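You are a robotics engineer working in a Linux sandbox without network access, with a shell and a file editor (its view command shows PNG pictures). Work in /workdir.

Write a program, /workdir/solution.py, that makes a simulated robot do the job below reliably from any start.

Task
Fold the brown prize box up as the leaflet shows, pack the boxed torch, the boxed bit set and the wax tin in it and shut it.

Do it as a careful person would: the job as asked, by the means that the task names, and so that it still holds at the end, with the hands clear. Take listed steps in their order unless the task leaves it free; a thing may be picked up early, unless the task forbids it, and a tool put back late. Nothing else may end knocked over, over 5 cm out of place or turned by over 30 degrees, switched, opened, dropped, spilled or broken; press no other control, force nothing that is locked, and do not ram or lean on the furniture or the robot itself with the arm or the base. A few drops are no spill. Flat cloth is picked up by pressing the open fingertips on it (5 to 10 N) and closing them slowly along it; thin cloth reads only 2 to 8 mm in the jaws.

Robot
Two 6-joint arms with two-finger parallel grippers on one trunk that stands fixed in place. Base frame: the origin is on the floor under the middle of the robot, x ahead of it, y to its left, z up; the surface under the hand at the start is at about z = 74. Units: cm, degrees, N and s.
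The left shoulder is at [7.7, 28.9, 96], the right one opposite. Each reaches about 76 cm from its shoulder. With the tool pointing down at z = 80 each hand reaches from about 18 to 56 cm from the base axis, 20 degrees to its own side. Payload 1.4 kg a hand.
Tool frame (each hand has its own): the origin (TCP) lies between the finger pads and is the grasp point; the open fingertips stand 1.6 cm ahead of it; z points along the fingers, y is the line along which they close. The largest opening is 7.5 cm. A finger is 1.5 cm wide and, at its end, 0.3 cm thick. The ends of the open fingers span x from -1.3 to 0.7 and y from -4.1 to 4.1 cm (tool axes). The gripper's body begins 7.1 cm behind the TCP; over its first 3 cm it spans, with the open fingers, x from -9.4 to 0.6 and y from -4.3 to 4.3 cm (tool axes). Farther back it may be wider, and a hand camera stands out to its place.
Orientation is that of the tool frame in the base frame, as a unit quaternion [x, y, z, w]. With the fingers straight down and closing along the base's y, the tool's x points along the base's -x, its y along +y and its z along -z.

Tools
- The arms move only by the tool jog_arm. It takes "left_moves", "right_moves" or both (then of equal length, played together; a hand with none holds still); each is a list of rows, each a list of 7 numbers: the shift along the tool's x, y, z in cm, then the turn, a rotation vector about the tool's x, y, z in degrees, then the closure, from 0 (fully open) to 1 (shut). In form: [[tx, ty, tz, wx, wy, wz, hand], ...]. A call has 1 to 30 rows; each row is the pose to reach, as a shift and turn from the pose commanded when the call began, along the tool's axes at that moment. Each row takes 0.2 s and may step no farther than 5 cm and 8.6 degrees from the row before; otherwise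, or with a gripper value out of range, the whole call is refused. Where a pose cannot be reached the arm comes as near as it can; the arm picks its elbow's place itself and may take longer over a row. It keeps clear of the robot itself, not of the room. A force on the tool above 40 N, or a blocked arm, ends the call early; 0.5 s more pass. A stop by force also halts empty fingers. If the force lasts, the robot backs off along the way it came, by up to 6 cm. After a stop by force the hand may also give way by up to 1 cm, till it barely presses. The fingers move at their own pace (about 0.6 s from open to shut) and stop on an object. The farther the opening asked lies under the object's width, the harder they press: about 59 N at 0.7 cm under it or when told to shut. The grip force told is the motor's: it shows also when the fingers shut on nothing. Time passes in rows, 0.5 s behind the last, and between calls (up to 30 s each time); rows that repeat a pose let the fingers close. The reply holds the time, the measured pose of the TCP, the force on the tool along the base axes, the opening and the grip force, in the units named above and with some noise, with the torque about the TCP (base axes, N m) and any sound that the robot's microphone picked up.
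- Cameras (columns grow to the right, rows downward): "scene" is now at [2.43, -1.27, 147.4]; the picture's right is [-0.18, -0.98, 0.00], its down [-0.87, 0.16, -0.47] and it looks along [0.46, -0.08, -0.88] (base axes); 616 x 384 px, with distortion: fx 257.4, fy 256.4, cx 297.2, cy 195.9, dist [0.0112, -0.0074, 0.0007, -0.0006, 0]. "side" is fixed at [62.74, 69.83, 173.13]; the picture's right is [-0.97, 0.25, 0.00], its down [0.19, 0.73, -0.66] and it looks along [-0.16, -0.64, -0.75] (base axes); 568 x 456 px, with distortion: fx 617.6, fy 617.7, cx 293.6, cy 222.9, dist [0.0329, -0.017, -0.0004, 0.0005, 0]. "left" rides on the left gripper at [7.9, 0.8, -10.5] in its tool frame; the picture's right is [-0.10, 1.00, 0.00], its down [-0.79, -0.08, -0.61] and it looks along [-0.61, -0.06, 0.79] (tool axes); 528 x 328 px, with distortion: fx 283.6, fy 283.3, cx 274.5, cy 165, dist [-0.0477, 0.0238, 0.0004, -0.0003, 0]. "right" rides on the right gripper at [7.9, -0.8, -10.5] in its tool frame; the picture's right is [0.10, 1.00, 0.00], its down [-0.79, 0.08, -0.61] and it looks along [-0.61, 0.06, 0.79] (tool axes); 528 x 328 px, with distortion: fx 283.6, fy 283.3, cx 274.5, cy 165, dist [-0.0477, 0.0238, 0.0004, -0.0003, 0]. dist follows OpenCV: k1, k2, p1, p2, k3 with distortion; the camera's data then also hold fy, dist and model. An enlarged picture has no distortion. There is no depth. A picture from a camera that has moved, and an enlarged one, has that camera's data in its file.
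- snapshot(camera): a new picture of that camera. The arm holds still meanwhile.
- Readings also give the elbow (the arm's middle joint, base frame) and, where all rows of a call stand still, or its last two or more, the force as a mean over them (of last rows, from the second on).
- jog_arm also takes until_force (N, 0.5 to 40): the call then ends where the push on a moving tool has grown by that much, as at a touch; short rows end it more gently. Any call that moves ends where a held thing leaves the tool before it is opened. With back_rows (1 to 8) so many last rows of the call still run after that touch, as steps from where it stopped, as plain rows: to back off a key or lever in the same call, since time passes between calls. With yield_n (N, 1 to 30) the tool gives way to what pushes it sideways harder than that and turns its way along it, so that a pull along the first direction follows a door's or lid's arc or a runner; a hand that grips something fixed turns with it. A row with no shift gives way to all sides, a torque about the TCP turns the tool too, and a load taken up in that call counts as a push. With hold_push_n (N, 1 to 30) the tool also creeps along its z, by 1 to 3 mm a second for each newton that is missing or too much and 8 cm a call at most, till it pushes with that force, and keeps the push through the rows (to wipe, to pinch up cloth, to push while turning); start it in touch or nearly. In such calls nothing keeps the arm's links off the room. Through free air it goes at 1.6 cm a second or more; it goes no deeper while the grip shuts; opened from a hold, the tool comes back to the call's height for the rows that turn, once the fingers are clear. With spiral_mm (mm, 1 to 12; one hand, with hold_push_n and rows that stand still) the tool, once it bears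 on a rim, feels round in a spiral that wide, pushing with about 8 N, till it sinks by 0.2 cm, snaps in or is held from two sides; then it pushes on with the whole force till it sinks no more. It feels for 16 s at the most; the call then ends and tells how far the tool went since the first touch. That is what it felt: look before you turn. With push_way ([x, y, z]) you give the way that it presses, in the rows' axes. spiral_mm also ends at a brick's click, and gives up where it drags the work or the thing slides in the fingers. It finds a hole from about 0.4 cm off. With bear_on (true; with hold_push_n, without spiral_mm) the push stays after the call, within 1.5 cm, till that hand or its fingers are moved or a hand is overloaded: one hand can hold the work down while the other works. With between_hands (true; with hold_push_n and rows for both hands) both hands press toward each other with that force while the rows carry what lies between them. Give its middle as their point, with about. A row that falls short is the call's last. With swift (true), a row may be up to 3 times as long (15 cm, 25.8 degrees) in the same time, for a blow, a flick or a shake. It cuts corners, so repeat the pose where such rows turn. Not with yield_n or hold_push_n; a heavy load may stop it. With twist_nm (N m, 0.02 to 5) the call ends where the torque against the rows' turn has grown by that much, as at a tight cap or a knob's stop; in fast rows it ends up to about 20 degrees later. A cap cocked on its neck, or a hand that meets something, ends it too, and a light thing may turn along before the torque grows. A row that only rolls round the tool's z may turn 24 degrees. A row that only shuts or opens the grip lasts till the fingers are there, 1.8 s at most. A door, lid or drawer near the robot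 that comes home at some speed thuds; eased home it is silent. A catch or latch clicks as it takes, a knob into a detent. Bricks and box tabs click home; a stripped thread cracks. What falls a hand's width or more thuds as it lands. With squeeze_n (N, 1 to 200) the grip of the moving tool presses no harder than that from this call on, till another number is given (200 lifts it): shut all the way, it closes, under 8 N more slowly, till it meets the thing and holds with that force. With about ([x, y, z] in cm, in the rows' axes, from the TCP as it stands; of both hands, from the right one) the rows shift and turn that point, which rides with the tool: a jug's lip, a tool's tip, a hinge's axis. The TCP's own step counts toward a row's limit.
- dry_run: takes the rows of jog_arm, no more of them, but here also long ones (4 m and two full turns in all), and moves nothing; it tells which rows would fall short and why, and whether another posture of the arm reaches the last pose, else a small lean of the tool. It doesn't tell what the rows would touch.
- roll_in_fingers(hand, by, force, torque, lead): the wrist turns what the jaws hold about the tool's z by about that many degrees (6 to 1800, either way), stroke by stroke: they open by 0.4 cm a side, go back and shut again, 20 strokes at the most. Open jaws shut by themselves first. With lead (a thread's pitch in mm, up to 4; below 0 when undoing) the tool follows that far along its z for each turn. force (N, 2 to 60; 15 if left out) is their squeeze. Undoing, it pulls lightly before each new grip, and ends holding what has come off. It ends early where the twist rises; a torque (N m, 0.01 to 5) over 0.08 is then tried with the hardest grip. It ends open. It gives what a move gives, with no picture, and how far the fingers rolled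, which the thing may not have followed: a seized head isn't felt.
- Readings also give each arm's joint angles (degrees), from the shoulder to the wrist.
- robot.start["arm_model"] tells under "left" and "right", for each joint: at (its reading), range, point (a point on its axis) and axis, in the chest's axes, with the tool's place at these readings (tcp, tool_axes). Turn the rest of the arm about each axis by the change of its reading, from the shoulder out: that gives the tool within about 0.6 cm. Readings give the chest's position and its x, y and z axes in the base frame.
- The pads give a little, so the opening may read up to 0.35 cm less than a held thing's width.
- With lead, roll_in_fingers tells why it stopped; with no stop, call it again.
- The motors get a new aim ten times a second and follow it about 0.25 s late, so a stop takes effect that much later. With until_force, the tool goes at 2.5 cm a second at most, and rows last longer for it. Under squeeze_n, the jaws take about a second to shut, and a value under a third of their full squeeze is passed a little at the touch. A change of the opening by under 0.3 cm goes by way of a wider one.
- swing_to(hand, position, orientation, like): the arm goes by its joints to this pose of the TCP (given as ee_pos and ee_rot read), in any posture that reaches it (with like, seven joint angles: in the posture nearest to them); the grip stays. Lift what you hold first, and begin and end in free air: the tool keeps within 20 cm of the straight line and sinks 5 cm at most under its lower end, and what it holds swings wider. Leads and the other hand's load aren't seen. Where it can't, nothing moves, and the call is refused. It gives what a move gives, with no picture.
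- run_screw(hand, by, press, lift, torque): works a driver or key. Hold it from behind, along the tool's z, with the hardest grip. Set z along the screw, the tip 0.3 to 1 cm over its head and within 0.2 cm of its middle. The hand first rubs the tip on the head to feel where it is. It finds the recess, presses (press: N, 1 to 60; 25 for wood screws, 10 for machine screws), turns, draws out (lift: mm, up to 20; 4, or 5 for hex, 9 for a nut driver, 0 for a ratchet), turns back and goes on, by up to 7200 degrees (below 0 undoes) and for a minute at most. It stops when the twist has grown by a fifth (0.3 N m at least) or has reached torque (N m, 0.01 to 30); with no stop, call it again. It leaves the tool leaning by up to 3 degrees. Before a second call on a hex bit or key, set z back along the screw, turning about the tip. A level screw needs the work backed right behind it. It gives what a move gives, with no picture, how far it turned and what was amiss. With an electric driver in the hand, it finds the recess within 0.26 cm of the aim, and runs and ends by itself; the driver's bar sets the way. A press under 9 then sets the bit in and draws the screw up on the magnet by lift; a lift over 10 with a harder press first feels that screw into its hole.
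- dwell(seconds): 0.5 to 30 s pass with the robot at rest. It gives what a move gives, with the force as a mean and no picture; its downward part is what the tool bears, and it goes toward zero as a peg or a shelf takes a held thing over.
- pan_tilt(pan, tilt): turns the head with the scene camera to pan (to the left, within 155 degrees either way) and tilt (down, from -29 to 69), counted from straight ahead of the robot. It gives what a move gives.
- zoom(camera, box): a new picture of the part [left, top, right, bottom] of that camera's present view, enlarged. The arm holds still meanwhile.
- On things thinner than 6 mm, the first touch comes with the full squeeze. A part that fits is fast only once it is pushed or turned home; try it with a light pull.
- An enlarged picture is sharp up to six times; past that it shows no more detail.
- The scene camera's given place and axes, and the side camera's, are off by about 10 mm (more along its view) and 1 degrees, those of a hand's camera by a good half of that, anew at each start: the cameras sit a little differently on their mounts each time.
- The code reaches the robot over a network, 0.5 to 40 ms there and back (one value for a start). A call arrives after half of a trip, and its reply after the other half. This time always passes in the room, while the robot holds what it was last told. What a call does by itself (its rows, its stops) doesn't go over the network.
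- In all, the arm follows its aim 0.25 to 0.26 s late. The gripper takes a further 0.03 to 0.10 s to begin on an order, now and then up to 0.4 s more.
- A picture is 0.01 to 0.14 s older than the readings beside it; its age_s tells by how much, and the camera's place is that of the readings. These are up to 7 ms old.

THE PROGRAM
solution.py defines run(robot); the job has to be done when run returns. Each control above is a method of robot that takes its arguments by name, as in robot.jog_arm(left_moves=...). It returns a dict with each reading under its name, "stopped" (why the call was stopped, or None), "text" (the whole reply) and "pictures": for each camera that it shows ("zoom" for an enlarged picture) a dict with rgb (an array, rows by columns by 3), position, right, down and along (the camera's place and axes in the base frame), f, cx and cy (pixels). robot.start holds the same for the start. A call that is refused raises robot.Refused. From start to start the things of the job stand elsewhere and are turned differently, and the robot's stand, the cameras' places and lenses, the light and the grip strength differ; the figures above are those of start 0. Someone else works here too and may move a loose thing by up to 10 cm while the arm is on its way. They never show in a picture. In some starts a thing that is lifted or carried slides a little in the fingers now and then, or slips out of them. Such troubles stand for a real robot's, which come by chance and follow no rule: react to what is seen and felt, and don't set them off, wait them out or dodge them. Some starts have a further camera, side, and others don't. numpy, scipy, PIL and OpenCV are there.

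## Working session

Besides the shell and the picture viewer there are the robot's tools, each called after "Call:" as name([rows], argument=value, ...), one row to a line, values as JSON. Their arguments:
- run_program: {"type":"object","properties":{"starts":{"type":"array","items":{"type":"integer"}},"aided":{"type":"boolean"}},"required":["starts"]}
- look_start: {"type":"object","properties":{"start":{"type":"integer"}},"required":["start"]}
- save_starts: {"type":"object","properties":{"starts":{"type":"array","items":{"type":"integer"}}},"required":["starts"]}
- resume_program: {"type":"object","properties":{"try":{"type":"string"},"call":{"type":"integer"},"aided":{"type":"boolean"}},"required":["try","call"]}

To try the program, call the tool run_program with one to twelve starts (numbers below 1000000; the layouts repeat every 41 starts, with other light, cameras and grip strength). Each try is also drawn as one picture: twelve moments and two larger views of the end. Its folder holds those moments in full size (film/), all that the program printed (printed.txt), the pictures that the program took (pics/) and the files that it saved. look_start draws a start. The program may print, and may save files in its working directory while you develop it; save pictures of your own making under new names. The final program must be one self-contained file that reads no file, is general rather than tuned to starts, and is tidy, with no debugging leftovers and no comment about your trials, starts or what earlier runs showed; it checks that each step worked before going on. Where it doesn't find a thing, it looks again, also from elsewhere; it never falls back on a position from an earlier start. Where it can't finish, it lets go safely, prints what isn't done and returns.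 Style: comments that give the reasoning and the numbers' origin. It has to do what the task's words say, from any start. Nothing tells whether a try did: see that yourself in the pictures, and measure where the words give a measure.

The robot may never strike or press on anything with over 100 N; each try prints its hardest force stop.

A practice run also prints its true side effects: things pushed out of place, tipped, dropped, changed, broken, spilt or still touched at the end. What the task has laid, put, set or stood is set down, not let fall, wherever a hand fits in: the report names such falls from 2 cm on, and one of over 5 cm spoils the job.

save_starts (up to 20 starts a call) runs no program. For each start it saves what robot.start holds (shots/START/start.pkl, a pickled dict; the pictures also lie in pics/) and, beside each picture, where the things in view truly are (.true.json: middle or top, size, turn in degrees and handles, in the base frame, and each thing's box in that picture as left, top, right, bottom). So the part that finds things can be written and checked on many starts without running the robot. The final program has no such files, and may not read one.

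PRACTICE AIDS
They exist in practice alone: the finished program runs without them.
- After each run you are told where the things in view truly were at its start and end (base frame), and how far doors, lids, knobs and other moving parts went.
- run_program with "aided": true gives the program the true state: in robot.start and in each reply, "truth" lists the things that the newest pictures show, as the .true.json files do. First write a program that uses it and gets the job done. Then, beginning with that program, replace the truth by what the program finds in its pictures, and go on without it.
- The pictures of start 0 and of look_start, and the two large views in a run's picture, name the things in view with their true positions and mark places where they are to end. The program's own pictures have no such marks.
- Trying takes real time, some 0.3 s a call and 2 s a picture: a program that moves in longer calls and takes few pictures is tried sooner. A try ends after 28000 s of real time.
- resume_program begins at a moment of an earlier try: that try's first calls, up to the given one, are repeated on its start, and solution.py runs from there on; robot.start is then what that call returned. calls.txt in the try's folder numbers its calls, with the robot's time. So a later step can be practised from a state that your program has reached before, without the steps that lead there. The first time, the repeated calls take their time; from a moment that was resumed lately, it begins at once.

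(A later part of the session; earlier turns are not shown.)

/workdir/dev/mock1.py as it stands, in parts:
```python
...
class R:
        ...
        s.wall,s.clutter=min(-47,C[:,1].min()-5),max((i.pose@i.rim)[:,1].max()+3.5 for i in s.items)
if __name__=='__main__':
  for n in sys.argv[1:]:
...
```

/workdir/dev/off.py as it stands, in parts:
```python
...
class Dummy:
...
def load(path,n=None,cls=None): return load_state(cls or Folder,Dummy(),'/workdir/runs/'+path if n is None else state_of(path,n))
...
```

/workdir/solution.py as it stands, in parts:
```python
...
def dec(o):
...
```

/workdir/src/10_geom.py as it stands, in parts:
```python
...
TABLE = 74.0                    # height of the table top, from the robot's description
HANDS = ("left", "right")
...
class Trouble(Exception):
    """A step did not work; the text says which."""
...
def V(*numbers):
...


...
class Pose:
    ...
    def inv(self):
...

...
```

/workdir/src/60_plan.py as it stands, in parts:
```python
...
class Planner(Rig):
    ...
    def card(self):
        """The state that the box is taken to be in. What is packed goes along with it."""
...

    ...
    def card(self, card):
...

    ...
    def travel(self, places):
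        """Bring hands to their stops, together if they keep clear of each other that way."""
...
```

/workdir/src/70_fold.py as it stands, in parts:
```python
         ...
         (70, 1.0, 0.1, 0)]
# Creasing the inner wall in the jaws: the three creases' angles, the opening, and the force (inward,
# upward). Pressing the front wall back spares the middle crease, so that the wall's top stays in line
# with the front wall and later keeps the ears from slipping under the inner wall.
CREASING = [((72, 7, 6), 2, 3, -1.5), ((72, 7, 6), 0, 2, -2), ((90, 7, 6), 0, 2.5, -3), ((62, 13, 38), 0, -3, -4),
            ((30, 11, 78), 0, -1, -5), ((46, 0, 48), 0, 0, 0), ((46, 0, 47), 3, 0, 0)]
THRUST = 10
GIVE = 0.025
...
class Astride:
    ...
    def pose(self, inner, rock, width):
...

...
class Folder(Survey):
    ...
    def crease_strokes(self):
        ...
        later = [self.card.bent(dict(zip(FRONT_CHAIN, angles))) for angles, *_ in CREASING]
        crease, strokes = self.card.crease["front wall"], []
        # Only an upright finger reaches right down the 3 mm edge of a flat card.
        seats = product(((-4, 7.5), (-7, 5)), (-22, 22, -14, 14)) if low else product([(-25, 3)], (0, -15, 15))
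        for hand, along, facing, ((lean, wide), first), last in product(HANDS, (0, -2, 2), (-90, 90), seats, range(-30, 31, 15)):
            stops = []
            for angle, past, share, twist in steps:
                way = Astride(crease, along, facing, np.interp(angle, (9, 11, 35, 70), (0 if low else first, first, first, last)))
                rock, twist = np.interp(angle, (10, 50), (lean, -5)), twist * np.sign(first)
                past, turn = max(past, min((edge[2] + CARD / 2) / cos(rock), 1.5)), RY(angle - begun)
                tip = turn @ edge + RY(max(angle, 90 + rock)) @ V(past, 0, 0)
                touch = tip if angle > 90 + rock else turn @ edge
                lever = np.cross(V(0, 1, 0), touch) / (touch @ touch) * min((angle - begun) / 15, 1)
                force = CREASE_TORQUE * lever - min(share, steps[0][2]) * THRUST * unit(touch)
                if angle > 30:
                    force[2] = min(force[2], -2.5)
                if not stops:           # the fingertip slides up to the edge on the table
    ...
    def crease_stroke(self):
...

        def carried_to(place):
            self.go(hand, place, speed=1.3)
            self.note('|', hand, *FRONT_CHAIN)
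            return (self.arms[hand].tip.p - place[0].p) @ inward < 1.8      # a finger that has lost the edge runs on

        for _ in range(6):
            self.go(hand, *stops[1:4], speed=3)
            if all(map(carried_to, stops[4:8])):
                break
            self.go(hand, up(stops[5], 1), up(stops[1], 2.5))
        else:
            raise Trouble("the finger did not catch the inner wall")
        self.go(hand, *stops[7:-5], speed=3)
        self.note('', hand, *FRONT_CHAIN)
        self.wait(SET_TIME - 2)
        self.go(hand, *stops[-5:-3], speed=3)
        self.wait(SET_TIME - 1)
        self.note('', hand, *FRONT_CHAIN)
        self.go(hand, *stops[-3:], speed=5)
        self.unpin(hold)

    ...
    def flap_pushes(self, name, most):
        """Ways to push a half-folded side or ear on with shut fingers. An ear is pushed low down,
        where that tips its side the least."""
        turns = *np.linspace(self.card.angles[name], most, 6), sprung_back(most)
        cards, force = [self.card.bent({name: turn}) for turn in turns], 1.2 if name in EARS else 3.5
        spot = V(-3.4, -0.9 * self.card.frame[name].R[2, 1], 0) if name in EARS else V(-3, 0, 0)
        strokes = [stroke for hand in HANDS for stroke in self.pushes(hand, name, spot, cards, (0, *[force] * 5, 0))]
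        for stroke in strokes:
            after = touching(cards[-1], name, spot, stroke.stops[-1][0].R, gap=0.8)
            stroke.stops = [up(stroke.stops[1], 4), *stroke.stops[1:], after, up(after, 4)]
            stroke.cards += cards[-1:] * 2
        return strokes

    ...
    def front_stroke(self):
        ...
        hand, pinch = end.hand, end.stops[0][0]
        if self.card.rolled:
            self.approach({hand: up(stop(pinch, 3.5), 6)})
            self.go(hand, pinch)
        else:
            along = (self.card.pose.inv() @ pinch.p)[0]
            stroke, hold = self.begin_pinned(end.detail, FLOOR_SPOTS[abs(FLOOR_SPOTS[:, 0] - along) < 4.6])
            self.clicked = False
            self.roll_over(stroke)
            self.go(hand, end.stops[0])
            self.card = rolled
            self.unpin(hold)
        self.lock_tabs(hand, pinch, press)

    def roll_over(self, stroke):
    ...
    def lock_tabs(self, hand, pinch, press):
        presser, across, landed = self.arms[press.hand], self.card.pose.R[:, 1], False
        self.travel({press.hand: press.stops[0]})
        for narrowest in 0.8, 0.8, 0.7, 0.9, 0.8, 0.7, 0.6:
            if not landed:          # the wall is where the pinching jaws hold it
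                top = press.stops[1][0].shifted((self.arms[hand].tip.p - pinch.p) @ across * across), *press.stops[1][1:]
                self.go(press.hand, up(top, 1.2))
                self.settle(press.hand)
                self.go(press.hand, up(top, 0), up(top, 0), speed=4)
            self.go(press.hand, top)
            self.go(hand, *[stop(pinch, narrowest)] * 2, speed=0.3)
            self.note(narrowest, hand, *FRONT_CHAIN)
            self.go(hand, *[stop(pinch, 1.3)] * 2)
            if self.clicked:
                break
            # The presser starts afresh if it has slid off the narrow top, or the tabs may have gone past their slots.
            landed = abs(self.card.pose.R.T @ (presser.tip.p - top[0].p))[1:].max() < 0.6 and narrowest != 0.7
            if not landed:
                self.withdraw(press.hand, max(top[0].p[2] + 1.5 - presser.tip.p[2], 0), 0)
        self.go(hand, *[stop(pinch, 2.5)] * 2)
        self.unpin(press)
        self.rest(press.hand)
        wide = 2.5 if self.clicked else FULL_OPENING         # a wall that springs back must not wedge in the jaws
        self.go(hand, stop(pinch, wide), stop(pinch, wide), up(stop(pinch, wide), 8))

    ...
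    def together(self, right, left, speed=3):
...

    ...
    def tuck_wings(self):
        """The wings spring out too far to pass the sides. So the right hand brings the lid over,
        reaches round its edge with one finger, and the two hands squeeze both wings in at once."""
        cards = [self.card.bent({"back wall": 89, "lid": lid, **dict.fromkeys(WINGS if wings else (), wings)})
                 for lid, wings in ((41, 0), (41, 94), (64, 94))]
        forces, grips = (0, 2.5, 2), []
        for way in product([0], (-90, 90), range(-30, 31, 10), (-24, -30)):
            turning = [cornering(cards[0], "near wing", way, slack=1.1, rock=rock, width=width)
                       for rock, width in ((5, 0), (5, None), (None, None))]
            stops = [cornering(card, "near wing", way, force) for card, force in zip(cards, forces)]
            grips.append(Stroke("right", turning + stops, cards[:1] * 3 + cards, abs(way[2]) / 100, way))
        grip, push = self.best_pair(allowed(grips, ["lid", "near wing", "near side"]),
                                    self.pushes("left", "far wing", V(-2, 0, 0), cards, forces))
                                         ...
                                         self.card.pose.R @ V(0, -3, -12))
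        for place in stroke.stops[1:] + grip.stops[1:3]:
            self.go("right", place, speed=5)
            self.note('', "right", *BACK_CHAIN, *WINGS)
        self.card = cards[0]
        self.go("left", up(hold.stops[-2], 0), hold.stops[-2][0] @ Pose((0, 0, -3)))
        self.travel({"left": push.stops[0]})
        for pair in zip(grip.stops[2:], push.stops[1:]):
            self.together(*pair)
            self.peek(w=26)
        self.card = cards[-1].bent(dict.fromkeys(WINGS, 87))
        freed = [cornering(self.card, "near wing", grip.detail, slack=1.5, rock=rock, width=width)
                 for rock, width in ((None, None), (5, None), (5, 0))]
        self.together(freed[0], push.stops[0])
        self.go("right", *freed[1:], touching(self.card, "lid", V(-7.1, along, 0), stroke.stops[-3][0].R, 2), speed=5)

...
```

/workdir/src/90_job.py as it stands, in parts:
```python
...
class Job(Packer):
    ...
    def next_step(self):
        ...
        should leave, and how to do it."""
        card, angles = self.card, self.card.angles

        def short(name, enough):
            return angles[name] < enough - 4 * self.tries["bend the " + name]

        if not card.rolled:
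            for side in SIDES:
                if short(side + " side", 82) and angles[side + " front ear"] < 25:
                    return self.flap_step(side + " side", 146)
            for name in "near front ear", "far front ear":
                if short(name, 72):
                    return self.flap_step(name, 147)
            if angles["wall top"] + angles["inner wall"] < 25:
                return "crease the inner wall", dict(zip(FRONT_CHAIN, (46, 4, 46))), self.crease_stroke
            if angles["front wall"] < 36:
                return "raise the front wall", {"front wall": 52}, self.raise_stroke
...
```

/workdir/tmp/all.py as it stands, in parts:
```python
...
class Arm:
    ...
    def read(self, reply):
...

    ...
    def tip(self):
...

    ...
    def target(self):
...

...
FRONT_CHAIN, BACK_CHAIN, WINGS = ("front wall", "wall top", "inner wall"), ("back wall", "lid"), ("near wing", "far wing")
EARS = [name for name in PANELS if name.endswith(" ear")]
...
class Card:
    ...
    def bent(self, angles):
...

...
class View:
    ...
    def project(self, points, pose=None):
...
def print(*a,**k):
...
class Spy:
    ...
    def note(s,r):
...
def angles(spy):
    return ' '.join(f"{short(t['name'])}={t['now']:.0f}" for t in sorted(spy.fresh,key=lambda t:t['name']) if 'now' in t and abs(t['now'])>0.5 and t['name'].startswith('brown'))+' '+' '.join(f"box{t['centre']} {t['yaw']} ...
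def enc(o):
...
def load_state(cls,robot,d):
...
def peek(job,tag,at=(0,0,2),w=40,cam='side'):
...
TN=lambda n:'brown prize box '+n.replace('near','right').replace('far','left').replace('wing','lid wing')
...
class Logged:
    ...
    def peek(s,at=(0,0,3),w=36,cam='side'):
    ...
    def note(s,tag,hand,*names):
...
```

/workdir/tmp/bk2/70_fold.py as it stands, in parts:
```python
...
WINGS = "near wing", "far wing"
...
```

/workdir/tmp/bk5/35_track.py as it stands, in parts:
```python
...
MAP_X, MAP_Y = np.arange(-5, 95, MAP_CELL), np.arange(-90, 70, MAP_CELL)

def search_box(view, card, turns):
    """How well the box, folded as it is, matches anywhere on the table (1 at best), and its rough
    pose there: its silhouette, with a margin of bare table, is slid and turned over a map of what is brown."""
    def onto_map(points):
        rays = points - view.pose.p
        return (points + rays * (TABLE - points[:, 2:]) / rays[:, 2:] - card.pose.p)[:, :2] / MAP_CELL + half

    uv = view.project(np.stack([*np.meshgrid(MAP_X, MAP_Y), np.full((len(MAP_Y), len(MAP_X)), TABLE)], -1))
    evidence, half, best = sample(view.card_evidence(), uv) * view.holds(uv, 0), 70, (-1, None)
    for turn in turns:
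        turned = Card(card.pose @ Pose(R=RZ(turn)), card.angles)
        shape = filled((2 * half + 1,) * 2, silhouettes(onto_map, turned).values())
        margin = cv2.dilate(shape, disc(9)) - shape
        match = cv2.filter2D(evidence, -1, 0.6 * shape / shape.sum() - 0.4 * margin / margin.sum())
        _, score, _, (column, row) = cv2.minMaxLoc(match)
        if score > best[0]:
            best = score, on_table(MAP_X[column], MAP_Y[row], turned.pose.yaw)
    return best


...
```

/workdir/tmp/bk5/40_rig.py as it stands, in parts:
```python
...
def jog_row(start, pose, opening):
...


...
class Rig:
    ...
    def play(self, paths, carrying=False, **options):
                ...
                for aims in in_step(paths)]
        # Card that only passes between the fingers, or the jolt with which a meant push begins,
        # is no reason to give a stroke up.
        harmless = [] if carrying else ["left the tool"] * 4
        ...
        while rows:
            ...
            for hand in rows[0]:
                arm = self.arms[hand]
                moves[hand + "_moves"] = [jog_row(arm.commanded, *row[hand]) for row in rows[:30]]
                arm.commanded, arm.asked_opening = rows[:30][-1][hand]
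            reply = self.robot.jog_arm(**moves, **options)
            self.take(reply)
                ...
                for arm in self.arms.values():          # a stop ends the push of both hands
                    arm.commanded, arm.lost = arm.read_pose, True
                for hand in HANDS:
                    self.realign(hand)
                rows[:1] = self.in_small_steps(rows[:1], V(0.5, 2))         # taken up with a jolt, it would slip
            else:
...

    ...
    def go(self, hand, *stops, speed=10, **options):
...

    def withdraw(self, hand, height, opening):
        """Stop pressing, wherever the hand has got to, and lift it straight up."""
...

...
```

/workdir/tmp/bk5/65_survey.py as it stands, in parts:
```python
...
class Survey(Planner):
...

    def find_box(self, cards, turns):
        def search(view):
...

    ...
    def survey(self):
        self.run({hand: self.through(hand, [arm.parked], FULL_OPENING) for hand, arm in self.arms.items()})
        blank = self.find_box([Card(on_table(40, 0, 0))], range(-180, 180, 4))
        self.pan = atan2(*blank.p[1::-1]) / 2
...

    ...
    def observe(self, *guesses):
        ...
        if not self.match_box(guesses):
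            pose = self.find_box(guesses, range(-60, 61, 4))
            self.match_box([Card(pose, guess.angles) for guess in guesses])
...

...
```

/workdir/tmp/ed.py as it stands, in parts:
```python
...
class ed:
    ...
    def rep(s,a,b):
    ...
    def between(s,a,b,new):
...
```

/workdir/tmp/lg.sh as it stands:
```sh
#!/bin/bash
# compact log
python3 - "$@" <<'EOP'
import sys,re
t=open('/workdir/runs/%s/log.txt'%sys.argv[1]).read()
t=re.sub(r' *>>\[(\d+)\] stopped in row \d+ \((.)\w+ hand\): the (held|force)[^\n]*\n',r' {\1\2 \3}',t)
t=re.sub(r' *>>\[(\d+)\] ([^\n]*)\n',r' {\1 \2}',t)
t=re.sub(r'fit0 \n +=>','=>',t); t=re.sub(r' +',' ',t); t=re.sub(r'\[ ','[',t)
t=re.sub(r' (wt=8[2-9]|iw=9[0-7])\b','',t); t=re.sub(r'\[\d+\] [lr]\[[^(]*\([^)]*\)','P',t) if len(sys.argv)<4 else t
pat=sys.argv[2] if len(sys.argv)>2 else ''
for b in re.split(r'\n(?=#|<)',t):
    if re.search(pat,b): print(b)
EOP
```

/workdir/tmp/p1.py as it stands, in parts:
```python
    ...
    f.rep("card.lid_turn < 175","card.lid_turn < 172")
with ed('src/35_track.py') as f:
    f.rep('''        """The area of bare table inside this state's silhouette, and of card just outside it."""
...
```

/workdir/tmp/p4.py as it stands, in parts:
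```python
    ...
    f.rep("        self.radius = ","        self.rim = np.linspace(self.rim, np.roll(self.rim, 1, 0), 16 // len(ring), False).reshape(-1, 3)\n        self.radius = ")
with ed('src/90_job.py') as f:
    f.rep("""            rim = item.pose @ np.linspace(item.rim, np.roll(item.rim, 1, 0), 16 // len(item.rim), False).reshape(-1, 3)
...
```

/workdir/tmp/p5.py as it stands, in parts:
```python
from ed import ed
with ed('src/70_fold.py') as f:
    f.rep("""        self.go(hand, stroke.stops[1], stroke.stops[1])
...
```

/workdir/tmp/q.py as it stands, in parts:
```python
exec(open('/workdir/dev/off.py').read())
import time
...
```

View /workdir/runs/080_start58/film/11_1377s.png

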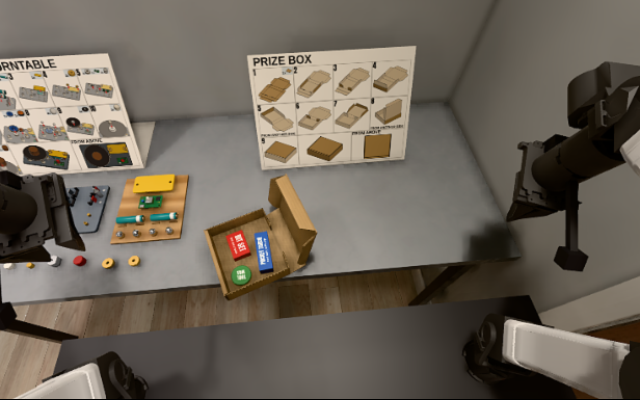

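```bash
cd /workdir && cat > tmp/tr.py <<'EOF'
exec(open('/workdir/dev/off.py').read())
def tr(d,calls,hands=HANDS,names=FRONT_CHAIN):
    S=pickle.load(open(f'/workdir/runs/{d}/states.pkl','rb'))
    for n in calls:
        if n not in S: continue
        j=load_state(Job,Dummy(),S[n]); B=j.card.pose.inv(); T=S[n]['truth']
        out=[]
        for h in hands:
            a=j.arms[h]; t=B@a.tip
            out+=[h[0],(t@V(0,-a.opening/2,0)).round(1),(t@V(0,a.opening/2,0)).round(1) if a.opening>0.3 else '','P',(B.R@a.push[:3]).round().astype(int)]
        if T: b=T['brown prize box']; out+=['box',(B@j.fix@V(*b['centre'])).round(1),b['tilt']]
        print(re.sub(r'\[ ','[',re.sub(' +',' ',' '.join(map(str,[n,*out,*([round(T[TN(k)]['now']) for k in names] if T else '')])))))
if __name__=='__main__': tr(sys.argv[1],eval(sys.argv[2]),*[eval(a) for a in sys.argv[3:]])
EOF
OMP_NUM_THREADS=1 python tmp/tr.py 080_start19 "range(407,418)"; echo;  OMP_NUM_THREADS=1 python tmp/tr.py 080_start19 "range(262,300,4)"
```

```text
407 l [-3.9 5.2 6.3] [-4. 10.4 1.5] P [0 0 0] r [-4.6 -4.1 0.1] P [0 0 -16] box [-0.1 -0. 0.1] 0 47 49 59
408 l [-4. 4.3 6.1] [-4.1 7.5 3.2] P [0 -5 0] r [-4.6 -4.1 0.1] P [0 0 -16] box [0. -0.1 0.1] 0 92 40 54
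409 l [-3.9 4.5 5. ] [-3.9 7.6 3.2] P [0 -4 -1] r [-4.6 -4.1 0.1] P [0 0 -16] box [0. -0.1 0.1] 0 90 40 54
410 l [-3.9 4.7 4. ] [-3.8 7.9 2.7] P [0 -2 -8] r [-4.6 -4.1 0.1] P [0 0 -16] box [0. -0.1 0.1] 0 87 37 75
411 l [-4.1 4.1 3. ] [-4.1 8.1 1.9] P [0 1 -19] r [-4.9 -3.6 0.7] P [0 0 -16] box [-0.3 -2. 0.5] 2 46 22 93
412 l [-4.1 4.1 3. ] [-4.1 8. 1.9] P [0 1 -19] r [-4.9 -3.6 0.6] P [0 0 -16] box [-0.3 -2. 0.5] 2 45 22 94
413 l [-4.1 4.1 3. ] [-4.1 8. 1.9] P [0 1 -19] r [-4.9 -3.6 0.7] P [0 0 -16] box [-0.3 -2. 0.5] 2 45 22 94
414 l [-4.1 4.8 1.9] [-4.1 8.7 1. ] P [0 1 -19] r [-4.8 -3.8 0.1] P [0 0 -16] box [-0.2 -1.7 0.1] 0 47 22 95
415 l [-4.1 4.7 1.6] [-4. 8.7 1. ] P [0 0 -16] r [-4.8 -3.8 0.1] P [0 0 -16] box [-0.2 -1.7 0.1] 0 47 27 95
416 l [-4. 4.9 1.3] [-4. 8.9 1. ] P [0 0 -12] r [-4.8 -3.8 0.1] P [0 0 -16] box [-0.2 -1.7 0.1] 0 46 30 96
417 l [-4.1 4.7 1.4] [-4.1 8.7 1.2] P [0 0 -8] r [-4.8 -3.8 0.1] P [0 0 -16] box [-0.2 -1.7 0.1] 0 50 29 96

262 l [-4.2 11.5 6.5] P [0 0 0] r [-0.2 -4. -0.1] P [0 0 -16] box [0.1 0.3 0.1] 0 51 47 11
266 l [-4. 5.1 5.7] [-4. 8.2 3.9] P [0 0 -14] r [-0.2 -4. -0.1] P [0 0 -16] box [0.1 0.3 0.1] 0 89 52 14
270 l [-4.2 5.3 5.4] [-4.2 8.4 3.7] P [0 0 -21] r [-0.2 -4. -0.1] P [0 0 -16] box [0.1 0.3 0.1] 0 88 53 14
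274 l [-4.1 5.6 4.9] [-4.1 8.9 3.7] P [0 1 -27] r [-0.2 -4. -0.1] P [0 0 -16] box [0.1 0.3 0.1] 0 81 65 19
278 l [-4.3 6.6 3.5] [-4.4 10. 2.8] P [0 1 -28] r [-0.2 -4. -0.1] P [0 0 -16] box [0.1 0.3 0.1] 0 67 83 27
282 l [-4.3 6.7 3.4] [-4.4 10.1 2.8] P [0 1 -28] r [-0.2 -4. -0.1] P [0 0 -16] box [0.1 0.3 0.1] 0 66 83 27
286 l [-4.2 6.9 3.4] [-4.2 9.7 3. ] P [0 0 -25] r [-0.2 -4. -0.1] P [0 0 -16] box [0.1 0.3 0.1] 0 67 85 30
290 l [-4. 6.9 3.7] [-4. 9.2 3.6] P [0 0 -21] r [-0.2 -4. -0.1] P [0 0 -16] box [0.1 0.3 0.1] 0 72 57 66
294 l [-4. 7. 3.7] [-4. 9.2 3.6] P [0 0 -21] r [-0.2 -4. -0.1] P [0 0 -16] box [0.1 0.3 0.1] 0 72 57 67
298 l [-4. 7.1 3.8] [-4. 8.7 3.8] P [0 0 -17] r [-0.2 -4. -0.1] P [0 0 -16] box [0.1 0.3 0.1] 0 80 26 105
```

```bash
cd /workdir && grep -l "bear_on" runs/*/solution.py | tr '\n' ' '; cat > tmp/q.py <<'EOF'
exec(open('/workdir/dev/off.py').read())
for d in sorted(glob.glob('/workdir/runs/07[5-9]*/')+glob.glob('/workdir/runs/08*/')):
    S=pickle.load(open(d+'states.pkl','rb')); log=open(d+'log.txt').read()
    for n,w in re.findall(r'>>\[(\d+)\] stopped([^\n]*held[^\n]*)',log):
        n=int(n); h='left' if '(left' in w else 'right'
        A=[dec(S[k]['state']['arms'])[h] for k in (n-2,n-1,n)]
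        print(d[-12:],n,w[:10],'dt %.1f %.1f'%(S[n-1]['t']-S[n-2]['t'],S[n]['t']-S[n-1]['t']),*['%.2f/%.2f'%(a.opening,a.asked_opening) for a in A])
EOF
OMP_NUM_THREADS=1 python tmp/q.py
```

```text
/076_start3/ 299  in row 6  dt 1.2 1.6 1.15/1.13 1.15/1.13 1.14/1.13
/076_start4/ 107  in row 13 dt 1.3 3.4 6.18/6.21 6.18/6.21 0.38/0.00
/076_start4/ 255  in row 8  dt 1.1 2.0 1.16/1.13 1.16/1.13 1.13/1.13
079_start17/ 251  in row 1  dt 0.8 1.2 1.95/1.13 1.68/1.13 1.45/1.13
079_start17/ 253  (left han dt 0.7 0.7 1.45/1.13 1.00/1.13 1.57/1.13
079_start17/ 255  in row 6  dt 3.4 1.7 1.57/1.13 1.20/1.13 1.23/1.13
079_start17/ 256  (left han dt 1.7 1.7 1.20/1.13 1.23/1.13 1.20/1.13
079_start17/ 266  in row 4  dt 1.1 1.3 1.15/1.13 1.15/1.13 1.25/1.13
079_start17/ 267  (left han dt 1.3 0.9 1.15/1.13 1.25/1.13 1.48/1.13
079_start19/ 121  in row 12 dt 0.7 3.3 2.52/0.00 2.52/0.00 0.38/0.00
080_start19/ 306  in row 8  dt 1.1 2.2 1.21/1.13 1.21/1.13 1.18/1.13
080_start19/ 362  in row 4  dt 2.1 1.6 1.26/1.30 1.25/1.30 0.96/0.70
080_start19/ 411  in row 4  dt 1.4 1.8 3.59/3.60 3.41/3.39 4.13/3.36
080_start58/ 496  in row 8  dt 1.9 2.0 1.40/1.13 1.15/1.13 1.12/1.13
```

```bash
cd /workdir && for r in 076_start3 076_start4 080_start19; do bash tmp/lg.sh $r 'shut|^<0.7. r\[0 -9|^<0... [lr]\[' full | tail -13 | grep -oE "[lr]\[[^]]*\]e\[[^]]*\]|nW=[0-9]*|^\[" | sed -E 's/([lr])\[[^]]*\]e/\1/' | tr '\n' ' ' | sed 's/\[ /\n/g'; echo; echo; done
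```

```text
l[-0. 0.2 -0.1] r[0.3 0.1 0.1] nW=72 
l[0.1 0.1 -0.4] r[-0.2 0.3 -0.1] nW=72 
l[-0.2 0.1 0. ] r[0. 0.3 -0.1] nW=82 
l[-0.2 -0. 0.1] r[0.2 0.3 0.1] nW=86 l[0. -0. 0.2] r[-0. 0.1 -0.1] 
l[-0.1 0.7 -0.3] r[-0.1 -0.1 -0.1] 
l[-0.2 0.8 -0.4] r[-0.2 0.5 0.1] 
l[-0.2 0.4 -0.3] r[-0.2 0.5 0.1] 
l[-0.1 -0.5 0.4] r[-0.2 0.4 -0. ] 
l[-0. -0.2 -0.5] r[-0.1 0.1 -0.3] nW=95 nW=86 

l[0.1 0.1 -0.1] r[0.2 0. 0.2] 
l[0. 0.2 -0.5] r[-0.3 0.3 -0.2] 
l[-0.3 0.1 -0.3] r[-0.3 0.2 -0.2] nW=83 
l[-0.3 -0.1 -0.1] r[-0.2 0.3 0. ] nW=86 l[-0. 0.1 0. ] r[-0. -0. -0.1] 
l[-0.1 0.9 -0.5] r[-0.2 -0.1 -0.2] 
l[-0.1 0.4 -0.5] r[-0.2 0.3 0. ] 
l[-0.1 0. -0. ] r[-0.2 0.3 0. ] 
l[0. -0.8 0.6] r[-0.2 0.2 -0. ] 
l[0.1 -0.3 -0.5] r[-0.2 0.1 -0.1] nW=95 nW=86 

l[0.1 0. -0. ] r[0.3 0.1 0.2] 
l[-0.1 0.2 -0.5] r[-0.3 0.4 -0.1] 
l[-0.2 0.1 -0.2] r[-0. 0.3 -0.1] nW=91 
l[-0.3 -0. -0. ] r[-0. 0.4 -0.1] nW=93 l[-0.1 0. -0. ] r[-0.1 0.1 -0.1] 
l[-0.1 1. -0.5] r[-0.3 0.1 -0.2] 
l[-0.1 0.6 -0.4] r[-0.3 0.4 -0. ] 
l[-0.1 0.1 -0.3] r[-0.3 0.5 -0. ] 
l[-0. -0.6 0.3] r[-0.2 0.3 -0.1] 
l[0. -0. -0.5] r[-0.2 0.1 -0.3] nW=92 nW=86 
```

```bash
cd /workdir && cat > tmp/p6.py <<'EOF'
from ed import ed
with ed('src/40_rig.py') as f:
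    f.rep("""                arm = self.arms[hand]
                moves[hand + "_moves"] = [jog_row(arm.commanded, *row[hand]) for row in rows[:30]]
                arm.commanded, arm.asked_opening = rows[:30][-1][hand]
""","""                arm, (poses, openings) = self.arms[hand], zip(*(row[hand] for row in rows[:30]))
                # The robot makes a change under 0.3 cm by way of a wider opening, which would let the card go.
                if abs(V(*openings) - arm.asked_opening).max() < 0.32:
                    openings = [arm.asked_opening] * len(poses)
                moves[hand + "_moves"] = [jog_row(arm.commanded, *row) for row in zip(poses, openings)]
                arm.commanded, arm.asked_opening = poses[-1], openings[-1]
""")
    f.rep("""                    arm.commanded, arm.lost = arm.read_pose, True
""","""                    arm.commanded, arm.lost = arm.read_pose, True
                    if arm.asked_opening and abs(arm.opening - arm.asked_opening) < 0.3:
                        arm.asked_opening = arm.opening
""")
    f.rep("    def withdraw(self",'''    def above_aim(self, hand):
        """How far the fingertips are held up above their aim."""
        return self.arms[hand].tip.p[2] - self.arms[hand].target.p[2]

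    def withdraw(self''')
with ed('src/70_fold.py') as f:
    f.between("# Creasing the inner wall in the jaws","THRUST = 10",'''# Creasing the inner wall in the jaws: the three creases' angles, the opening, and the force (inward,
# upward). Whichever crease gives first takes the whole bend. So the chain is kept straight while the front wall
# is raised, and the wall is let back before the inner wall is bent; that puts the most torque on the right crease.
CREASING = [((72, 4, 4), 2, 3, -1.5), ((74, 3, 3), 0, 3, -1), ((90, 1, 1), 0, 4, -1), ((64, 4, 4), 0, 0, -2),
            ((54, 12, 40), 0, -3, -4), ((30, 11, 78), 0, -1, -5), ((46, 0, 48), 0, 0, 0), ((46, 0, 47), 3, 0, 0)]
''')
    f.rep("""        self.go(hand, *stops[7:-5], speed=3)""","""        self.go(hand, *stops[7:-8], speed=3)
        self.note('', hand, *FRONT_CHAIN)
        self.go(hand, *stops[-8:-6], speed=3)""")
    f.rep("self.go(hand, *stops[-5:-3], speed=3)","self.go(hand, *stops[-6:-3], speed=3)")
    f.rep("*stops[7:-8], speed=3)","*stops[min(7, len(stops) - 9):-8], speed=3)")
    f.rep("if all(map(carried_to, stops[4:8])):","if all(map(carried_to, stops[:-9][4:8])):")
    f.rep("rock, twist = np.interp(angle, (10, 50), (lean, -5))","rock, twist = np.interp(angle, (10, 50, 70), (lean, -5, -10))")
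    f.rep("1.2 if name in EARS else 3.5","0.9 if name in EARS else 5.5")
    f.rep("""        for narrowest in 0.8, 0.8, 0.7, 0.9, 0.8, 0.7, 0.6:
""","""        for narrowest in (0.8, 0.8, 0.7, 0.9, 0.8, 0.7, 0.6) * standing:
""")
    f.rep("""        presser, across, landed = self.arms[press.hand], self.card.pose.R[:, 1], False
        self.travel({press.hand: press.stops[0]})
        for narrowest in (0.8, 0.8, 0.7, 0.9, 0.8, 0.7, 0.6) * standing:
""","""        presser, across, landed = self.arms[press.hand], self.card.pose.R[:, 1], False
        self.travel({press.hand: press.stops[0]})
        for narrowest in 0.8, 0.8, 0.7, 0.9, 0.8, 0.7, 0.6:
""")
    f.rep("""            self.roll_over(stroke)
""","""            self.roll_over(stroke)
            if self.above_aim(hand) > 1.2 or self.arms[hand].opening > 2.5:
                raise Trouble("the inner wall did not go down")
""")
    f.rep("""        cards = [self.card.bent({"back wall": 89, "lid": lid, **dict.fromkeys(WINGS if wings else (), wings)})
                 for lid, wings in ((41, 0), (41, 94), (64, 94))]""","""        # The near wing is asked to go much farther, because the finger on the lid gives way to the one on the wing.
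        cards = [self.card.bent({"back wall": 89, "lid": lid, **dict(zip(WINGS, wings))})
                 for lid, wings in ((41, ()), (41, (114, 96)), (64, (110, 96)))]""")
    f.rep("""        self.card = cards[-1].bent(dict.fromkeys(WINGS, 87))
""","""        if self.above_aim("right") > 0.7:
            raise Trouble("a wing caught on its side")
        self.card = cards[-1].bent(dict.fromkeys(WINGS, 87))
""")
    f.rep("""            self.together(*pair)
            self.peek(w=26)
        self.go("left", *grip.stops[-3:-1], speed=3)""","""            self.together(*pair)
            self.peek(w=26)
            if self.above_aim("left") > (1.5 if pair[1] is grip.stops[5] else 0.8):
                raise Trouble("the lid caught on the walls")
        self.go("left", *grip.stops[-3:-1], speed=3)""")
with ed('src/35_track.py') as f:
    f.rep("def search_box(view, card, turns):","def search_box(view, card, turns, reach):")
    f.rep("""    \"\"\"How well the box, folded as it is, matches anywhere on the table (1 at best), and its rough
""","""    \"\"\"How well the box, folded as it is, matches within `reach` of its place (1 at best), and its rough
""")
    f.rep("""    uv = view.project(np.stack([*np.meshgrid(MAP_X, MAP_Y), np.full((len(MAP_Y), len(MAP_X)), TABLE)], -1))
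""","""    cells = np.stack([*np.meshgrid(MAP_X, MAP_Y), np.full((len(MAP_Y), len(MAP_X)), TABLE)], -1)
    uv, near = view.project(cells), np.linalg.norm(cells - card.pose.p, axis=2) < reach
""")
    f.rep("cv2.minMaxLoc(match)","cv2.minMaxLoc(match * near)")
with ed('src/65_survey.py') as f:
    f.rep("def find_box(self, cards, turns):","def find_box(self, cards, turns, reach):")
    f.rep("search_box(view, card, turns)","search_box(view, card, turns, reach)")
    f.rep("range(-180, 180, 4))","range(-180, 180, 4), 80)")
    f.rep("range(-60, 61, 4))","range(-60, 61, 4), 22)        # farther off, a wooden board would pass for the shut box")
with ed('src/90_job.py') as f:
    f.rep('short(side + " side", 82)','short(side + " side", 80)')
EOF
PYTHONPATH=tmp python tmp/p6.py; bash build.sh dev/x.py; export OMP_NUM_THREADS=1; python dev/feas3.py 16 crease "range(35,46,3)" "product([-10,-16],(-3,))" & python dev/feas3.py 16 shut "range(32,43,3)" "product([-7],(14,))"; wait
```

```text
[56.67  5.1  74.  ]
[56.67  5.1  74.  ]
  -7  14 r5r9l8r8     r6r9l8r8     r5r8l7r8     r5r8l7r8    
 -10  -3 l2           l3           l3           l1          
 -16  -3 l2           l2           l3           !no         
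```

```bash
cd /workdir && ls && cat build.sh && cat dev/x.py && wc -l src/*.py solution.py && cat tmp/lg.sh
```

```text
build.sh
dev
last.sh
mont.py
pics
pk.sh
runs
shots
solution.py
src
start0
tmp
#!/bin/bash
# usage: build.sh [dev script]   (no argument: final program)
cd /workdir
if [ -z "$1" ]; then cat src/*.py | grep -vE '^\s*self\.(note[a-z_]*|peek)\(' > solution.py; else cat src/*.py dev/harness.py $1 > solution.py; fi
class Dev(Logged,Job): pass
def script(robot):
    if robot.start['time']>1:
        job=resume(Dev,robot); job.tries=Counter(); job.wary=False; job.summary=''; job.survey=lambda:None
    else: job=Dev(robot)
    try:
        job.survey(); vars(job).pop('survey',0); print('room',job.leaflet.p,job.leaflet.yaw,job.table_edge.p,job.table_edge.yaw,job.wall,job.clutter); job.work(); job.summary+=' DONE'
    except (Trouble,robot.Refused) as e: job.summary+=' GAVE UP '+str(e); job.let_go()
    finally: builtins.print(job.summary)
MOST_TRIES=3
   133 src/10_geom.py
   158 src/20_arm.py
   126 src/25_card.py
   142 src/30_vision.py
   193 src/35_track.py
   213 src/40_rig.py
   270 src/60_plan.py
   161 src/65_survey.py
   580 src/70_fold.py
    97 src/80_pack.py
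   163 src/90_job.py
  2391 solution.py
  4627 total
#!/bin/bash
# compact log
python3 - "$@" <<'EOP'
import sys,re
t=open('/workdir/runs/%s/log.txt'%sys.argv[1]).read()
t=re.sub(r' *>>\[(\d+)\] stopped in row \d+ \((.)\w+ hand\): the (held|force)[^\n]*\n',r' {\1\2 \3}',t)
t=re.sub(r' *>>\[(\d+)\] ([^\n]*)\n',r' {\1 \2}',t)
t=re.sub(r'fit0 \n +=>','=>',t); t=re.sub(r' +',' ',t); t=re.sub(r'\[ ','[',t)
t=re.sub(r' (wt=8[2-9]|iw=9[0-7])\b','',t); t=re.sub(r'\[\d+\] [lr]\[[^(]*\([^)]*\)','P',t) if len(sys.argv)<4 else t
pat=sys.argv[2] if len(sys.argv)>2 else ''
for b in re.split(r'\n(?=#|<)',t):
    if re.search(pat,b): print(b)
EOP
```

Call:
run_program(starts=[58,1], aided=true)

```text
start 58: the program ran to its end; ended at 1056 s after 535 calls; force stops 1, the hardest at 40 N; side effects: none; picture: runs/081_start58/film.png
truly, at the start (base frame, cm): brown prize box middle [42.4, -6.5, 74.1], turned -178.0 degrees; boxed torch middle [66.4, 14.8, 75.3], turned -32.0 degrees; brown prize box inside top [42.4, -6.7, 74.3], turned -178.0 degrees; boxed bit set middle [41.6, 14.2, 75.0], turned 145.0 degrees; wax tin middle [51.8, 18.1, 75.0], turned 72.0 degrees; brown prize box right side middle [31.7, -7.0, 74.1], turned to 0.0 degrees (shut 90.0, open 0.0); brown prize box right back ear middle [32.1, -16.6, 74.1], turned to 0.0 degrees (shut 90.0, open 0.0); brown prize box back wall middle [42.8, -16.3, 74.1], turned to -0.0 degrees (shut 90.0, open 0.0); brown prize box right front ear middle [31.3, 2.9, 74.1], turned to -0.0 degrees (shut 90.0, open 0.0); brown prize box right lid wing middle [33.4, -26.1, 74.1], turned to 0.0 degrees (shut 90.0, open 0.0); thumb nut middle [35.2, 45.5, 74.6], turned -90.0 degrees; thumb nut middle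 [35.2, 39.5, 74.6], turned -90.0 degrees; brown prize box front wall middle [42.0, 3.2, 74.1], turned to -0.0 degrees (shut 90.0, open 0.0); brown prize box lid middle [43.2, -25.4, 74.1], turned to 0.0 degrees (shut 90.0, open 0.0); brown prize box wall top middle [41.9, 5.6, 74.1], turned to 0.0 degrees (shut 90.0, open 0.0); steel ball middle [42.3, 44.0, 75.9], turned -90.0 degrees
truly, at the end (base frame, cm): brown prize box middle [35.1, -1.5, 74.1], turned -164.0 degrees; boxed torch middle [34.7, -5.3, 75.6], turned 0.0 degrees; brown prize box inside top [35.1, -1.7, 74.3], turned -164.0 degrees; boxed bit set middle [37.2, 0.5, 75.3], turned -179.0 degrees; wax tin middle [30.0, -0.2, 75.3], turned 36.0 degrees; thumb nut middle [35.2, 39.5, 74.6], turned -90.0 degrees; thumb nut middle [35.2, 45.5, 74.6], turned -90.0 degrees; steel ball middle [42.3, 36.0, 75.9], turned -90.0 degrees; steel ball middle [42.3, 40.0, 75.9], turned -90.0 degrees; steel ball middle [42.3, 32.0, 75.9], turned -90.0 degrees; steel ball middle [42.3, 44.0, 75.9], turned -90.0 degrees; teal cell middle [46.5, 33.8, 75.7], turned -90.0 degrees; teal cell middle [46.5, 42.2, 75.7], turned -90.0 degrees; brown prize box right back ear middle [31.1, -10.3, 76.2], turned to 89.6 degrees (shut 90.0, open 0.0); control board middle [51.4, 38.0, 76.8], turned -90.0 degrees; parts rest middle [50.5, 38.0, 74.8], turned -90.0 degrees
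truly, parts that move: brown prize box right side turns from 90 (shut) to 0 (open) degrees: 0 at the start, 0 to 134.7 on the way, 89.5 at the end; brown prize box right back ear turns from 90 (shut) to 0 (open) degrees: 0 at the start, -0.6 to 146.7 on the way, 89.6 at the end; brown prize box back wall turns from 90 (shut) to 0 (open) degrees: -0 at the start, -0.8 to 90.7 on the way, 89.4 at the end; brown prize box right front ear turns from 90 (shut) to 0 (open) degrees: -0 at the start, -0.6 to 144.8 on the way, 89.5 at the end; brown prize box right lid wing turns from 90 (shut) to 0 (open) degrees: 0 at the start, 0 to 126 on the way, 86.8 at the end; brown prize box front wall turns from 90 (shut) to 0 (open) degrees: -0 at the start, -0 to 91.1 on the way, 89.3 at the end; brown prize box lid turns from 90 (shut) to 0 (open) degrees: 0 at the start, -0.4 to 93.3 on the way, 93.2 at the end; brown prize box wall top turns from 90 (shut) to 0 (open) degrees: 0 at the start, -0.3 to 86.6 on the way, 84.9 at the end
 mo liNS beNS liFS beFS beNFE beFFE beFFE crIW roFW mo beNBE beFBE beFBE liNW beNW liFW beFW liLF beLF liL raBW paBT!N paBT!N mo paBT paBBS paWT shL DONE
end call 535 t 1056.4 cpu 162

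start 1: the program ran to its end; ended at 1073 s after 544 calls; force stops 1, the hardest at 40 N; side effects: none; picture: runs/081_start1/film.png
truly, at the start (base frame, cm): brown prize box middle [50.6, -4.4, 74.1], turned 169.0 degrees; boxed torch middle [43.5, 27.8, 75.3], turned 159.0 degrees; brown prize box inside top [50.5, -4.6, 74.3], turned 169.0 degrees; boxed bit set middle [41.0, 17.2, 75.0], turned 133.0 degrees; wax tin middle [53.1, 16.5, 75.0], turned 89.0 degrees; brown prize box right back ear middle [38.2, -11.8, 74.1], turned to 0.0 degrees (shut 90.0, open 0.0); brown prize box right side middle [40.1, -2.3, 74.1], turned to 0.0 degrees (shut 90.0, open 0.0); brown prize box right front ear middle [42.1, 7.4, 74.1], turned to -0.0 degrees (shut 90.0, open 0.0); brown prize box right lid wing middle [37.2, -21.3, 74.1], turned to 0.0 degrees (shut 90.0, open 0.0); brown prize box back wall middle [48.6, -14.0, 74.1], turned to -0.0 degrees (shut 90.0, open 0.0); brown prize box lid middle [46.8, -23.0, 74.1], turned to 0.0 degrees (shut 90.0, open 0.0); brown prize box inner wall middle [53.4, 9.7, 74.1], turned to 0.0 degrees (shut 90.0, open 0.0); brown prize box wall top middle [53.0, 7.4, 74.1], turned to 0.0 degrees (shut 90.0, open 0.0); brown prize box front wall middle [52.5, 5.1, 74.1], turned to -0.0 degrees (shut 90.0, open 0.0); steel ball middle [47.3, 37.0, 75.9], turned -90.0 degrees; steel ball middle [47.3, 41.0, 75.9], turned -90.0 degrees
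truly, at the end (base frame, cm): brown prize box middle [41.6, -7.6, 74.1], turned -168.0 degrees; boxed torch middle [39.8, -5.1, 75.6], turned 26.0 degrees; brown prize box inside top [41.6, -7.8, 74.3], turned -168.0 degrees; boxed bit set middle [44.4, -9.7, 75.3], turned 101.0 degrees; wax tin middle [53.1, 16.5, 75.0], turned 89.0 degrees; brown prize box right lid wing middle [35.9, -23.8, 83.4], turned to 66.2 degrees (shut 90.0, open 0.0); brown prize box lid flap middle [45.5, -26.6, 88.7], turned to 81.3 degrees (shut 90.0, open 0.0); thumb nut middle [40.2, 44.5, 74.6], turned -90.0 degrees; steel ball middle [47.3, 37.0, 75.9], turned -90.0 degrees; brown prize box lid middle [44.7, -22.8, 82.2], turned to 3.2 degrees (shut 90.0, open 0.0); steel ball middle [47.3, 41.0, 75.9], turned -90.0 degrees; steel ball middle [47.3, 45.0, 75.9], turned -90.0 degrees; steel ball middle [47.3, 49.0, 75.9], turned -90.0 degrees; teal cell middle [51.5, 38.8, 75.7], turned -90.0 degrees; brown prize box right back ear middle [36.9, -16.2, 76.2], turned to 85.2 degrees (shut 90.0, open 0.0); teal cell middle [51.5, 47.2, 75.7], turned -90.0 degrees
truly, parts that move: brown prize box right back ear turns from 90 (shut) to 0 (open) degrees: 0 at the start, -4.3 to 147.6 on the way, 85.2 at the end; brown prize box right side turns from 90 (shut) to 0 (open) degrees: 0 at the start, 0 to 136.4 on the way, 89 at the end; brown prize box right front ear turns from 90 (shut) to 0 (open) degrees: -0 at the start, -4.3 to 144.2 on the way, 89.5 at the end; brown prize box right lid wing turns from 90 (shut) to 0 (open) degrees: 0 at the start, 0 to 116.7 on the way, 66.2 at the end; brown prize box back wall turns from 90 (shut) to 0 (open) degrees: -0 at the start, -0.9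 to 90.7 on the way, 43.6 at the end; brown prize box lid turns from 90 (shut) to 0 (open) degrees: 0 at the start, -1.6 to 15.4 on the way, 3.2 at the end; brown prize box inner wall turns from 90 (shut) to 0 (open) degrees: 0 at the start, -0.1 to 122.9 on the way, 94.1 at the end; brown prize box wall top turns from 90 (shut) to 0 (open) degrees: 0 at the start, -0.3 to 86.9 on the way, 84.9 at the end
 mo liNS beNS mo beNS liFS beFS beNFE beFFE!N mo beFFE!N mo beFFE!T beFFE beFFE crIW raFW roFW mo beNBE beFBE beFBE liNW beNW liFW beFW liLF beLF liL raBW paBT paBBS paWT!M GAVE UP a move was stopped (stopped in row 18 (left hand): the arm was blocked; the commanded pose is now the measured one)
end call 544 t 1073.3 cpu 104
```

```bash
cd /workdir && bash tmp/lg.sh 081_start1 'pack|front ear' full | cut -c1-900 | tail -60
```

```text
#170 bend near front ear <0.54 r[-9 11]z[-1 -6] l[5 14]z[-2 5]> held:144,81e-0.3,-0.0 => [182 371s] (39.7,-10.5,-4.9) nfe=84 T (39.8,-10.5,-4.9) ns=78 
#182 bend far front ear TROUBLE NoRoom the hands have no room to work together
[183] (41.9,-11.0,-3.8) ns=78
=> [185 371s] (39.7,-10.5,-4.9) T (39.8,-10.5,-4.9) ns=78 
#195 bend far front ear TROUBLE NoRoom the hands have no room to work together
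[196] (41.1,-10.0,-3.6) ns=78
=> [198 394s] (38.7,-9.0,-2.4) T (38.7,-9.0,-2.2) ns=78 
#208 bend far front ear <0.24 l[9 11]z[1 6] r[-5 -18]z[0 0]> {213l force}TROUBLE Trouble a move was stopped (stopped in row 9 (left hand): the force on the tool passed its limit at 40 N (the readings are from 
[214] l[9.5 10.1 3.9]e[0.1 0.1 0. ]o0.4 r[-5.2 -17.9 0.3]e[0. -0.1 0. ]o0.0 (40.4,-11.9,-0.2) ns=78 fs=71
=> [223 439s] (39.2,-11.7,-2.8) ns=78 ffe=2 T (38.9,-11.7,-2.6) fs=71 ffe=-0 
#223 bend far front ear <-0.85 r[9 11]z[1 -3] l[-5 14]z[-4 4]> held:101,87e0.0,-0.2 => [234 469s] (39.0,-12.0,-2.7) ns=80 ffe=59 T (39.0,-12.0,-2.8) ns=78 ffe=57 
#234 bend far front ear <0.57 l[7 11]z[-5 4] r[5 -18]z[0 0]> held:142,75e-0.1,-0.2 => [245 494s] (39.1,-12.0,-2.9) ffe=82 T (39.1,-12.0,-2.9) ns=78 fs=75 
#510 pack boxed torch <0.86 l[9 34]z[0 0]> grip 3.16 [-0.1 -0.1] [518] l[-0.8 2.8 6. ]e[-0.5 0.4 -0.7]o3.2 (41.6,-7.6,11.5) l=3 lf=81 fbe=88
=> [523 1039s] (39.5,-7.1,10.1) T (39.5,-7.1,10.5) l=3 lf=81 fbe=88 [-1.2 2.7] [4.2 24.4] [15.6 21.3]
#523 pack boxed bit set <0.70 l[4 24]z[-3 4]> grip 4.15 [-0.1 -0.2] [531] l[2.4 -2.4 5.6]e[-0.4 0.7 -1.3]o4.2 (41.6,-7.6,11.5) l=3 lf=81 fbe=88
=> [536 1059s] (39.5,-7.1,10.1) T (39.5,-7.1,10.5) l=3 lf=81 fbe=88 [-1.2 2.8] [2.4 -2.6] [15.6 21.2]
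#536 pack wax tin <0.70 l[16 21]z[1 5]> TROUBLE Moved the wax tin has been moved
[541] l[14.9 21.4 6.9]e[-0.7 0.3 0.2]o6.9 (41.6,-7.6,11.5) l=3 lf=81 fbe=88
 {544 stopped in row 18 (left hand): the arm was blocked; the commanded pose is now the measured one}
```

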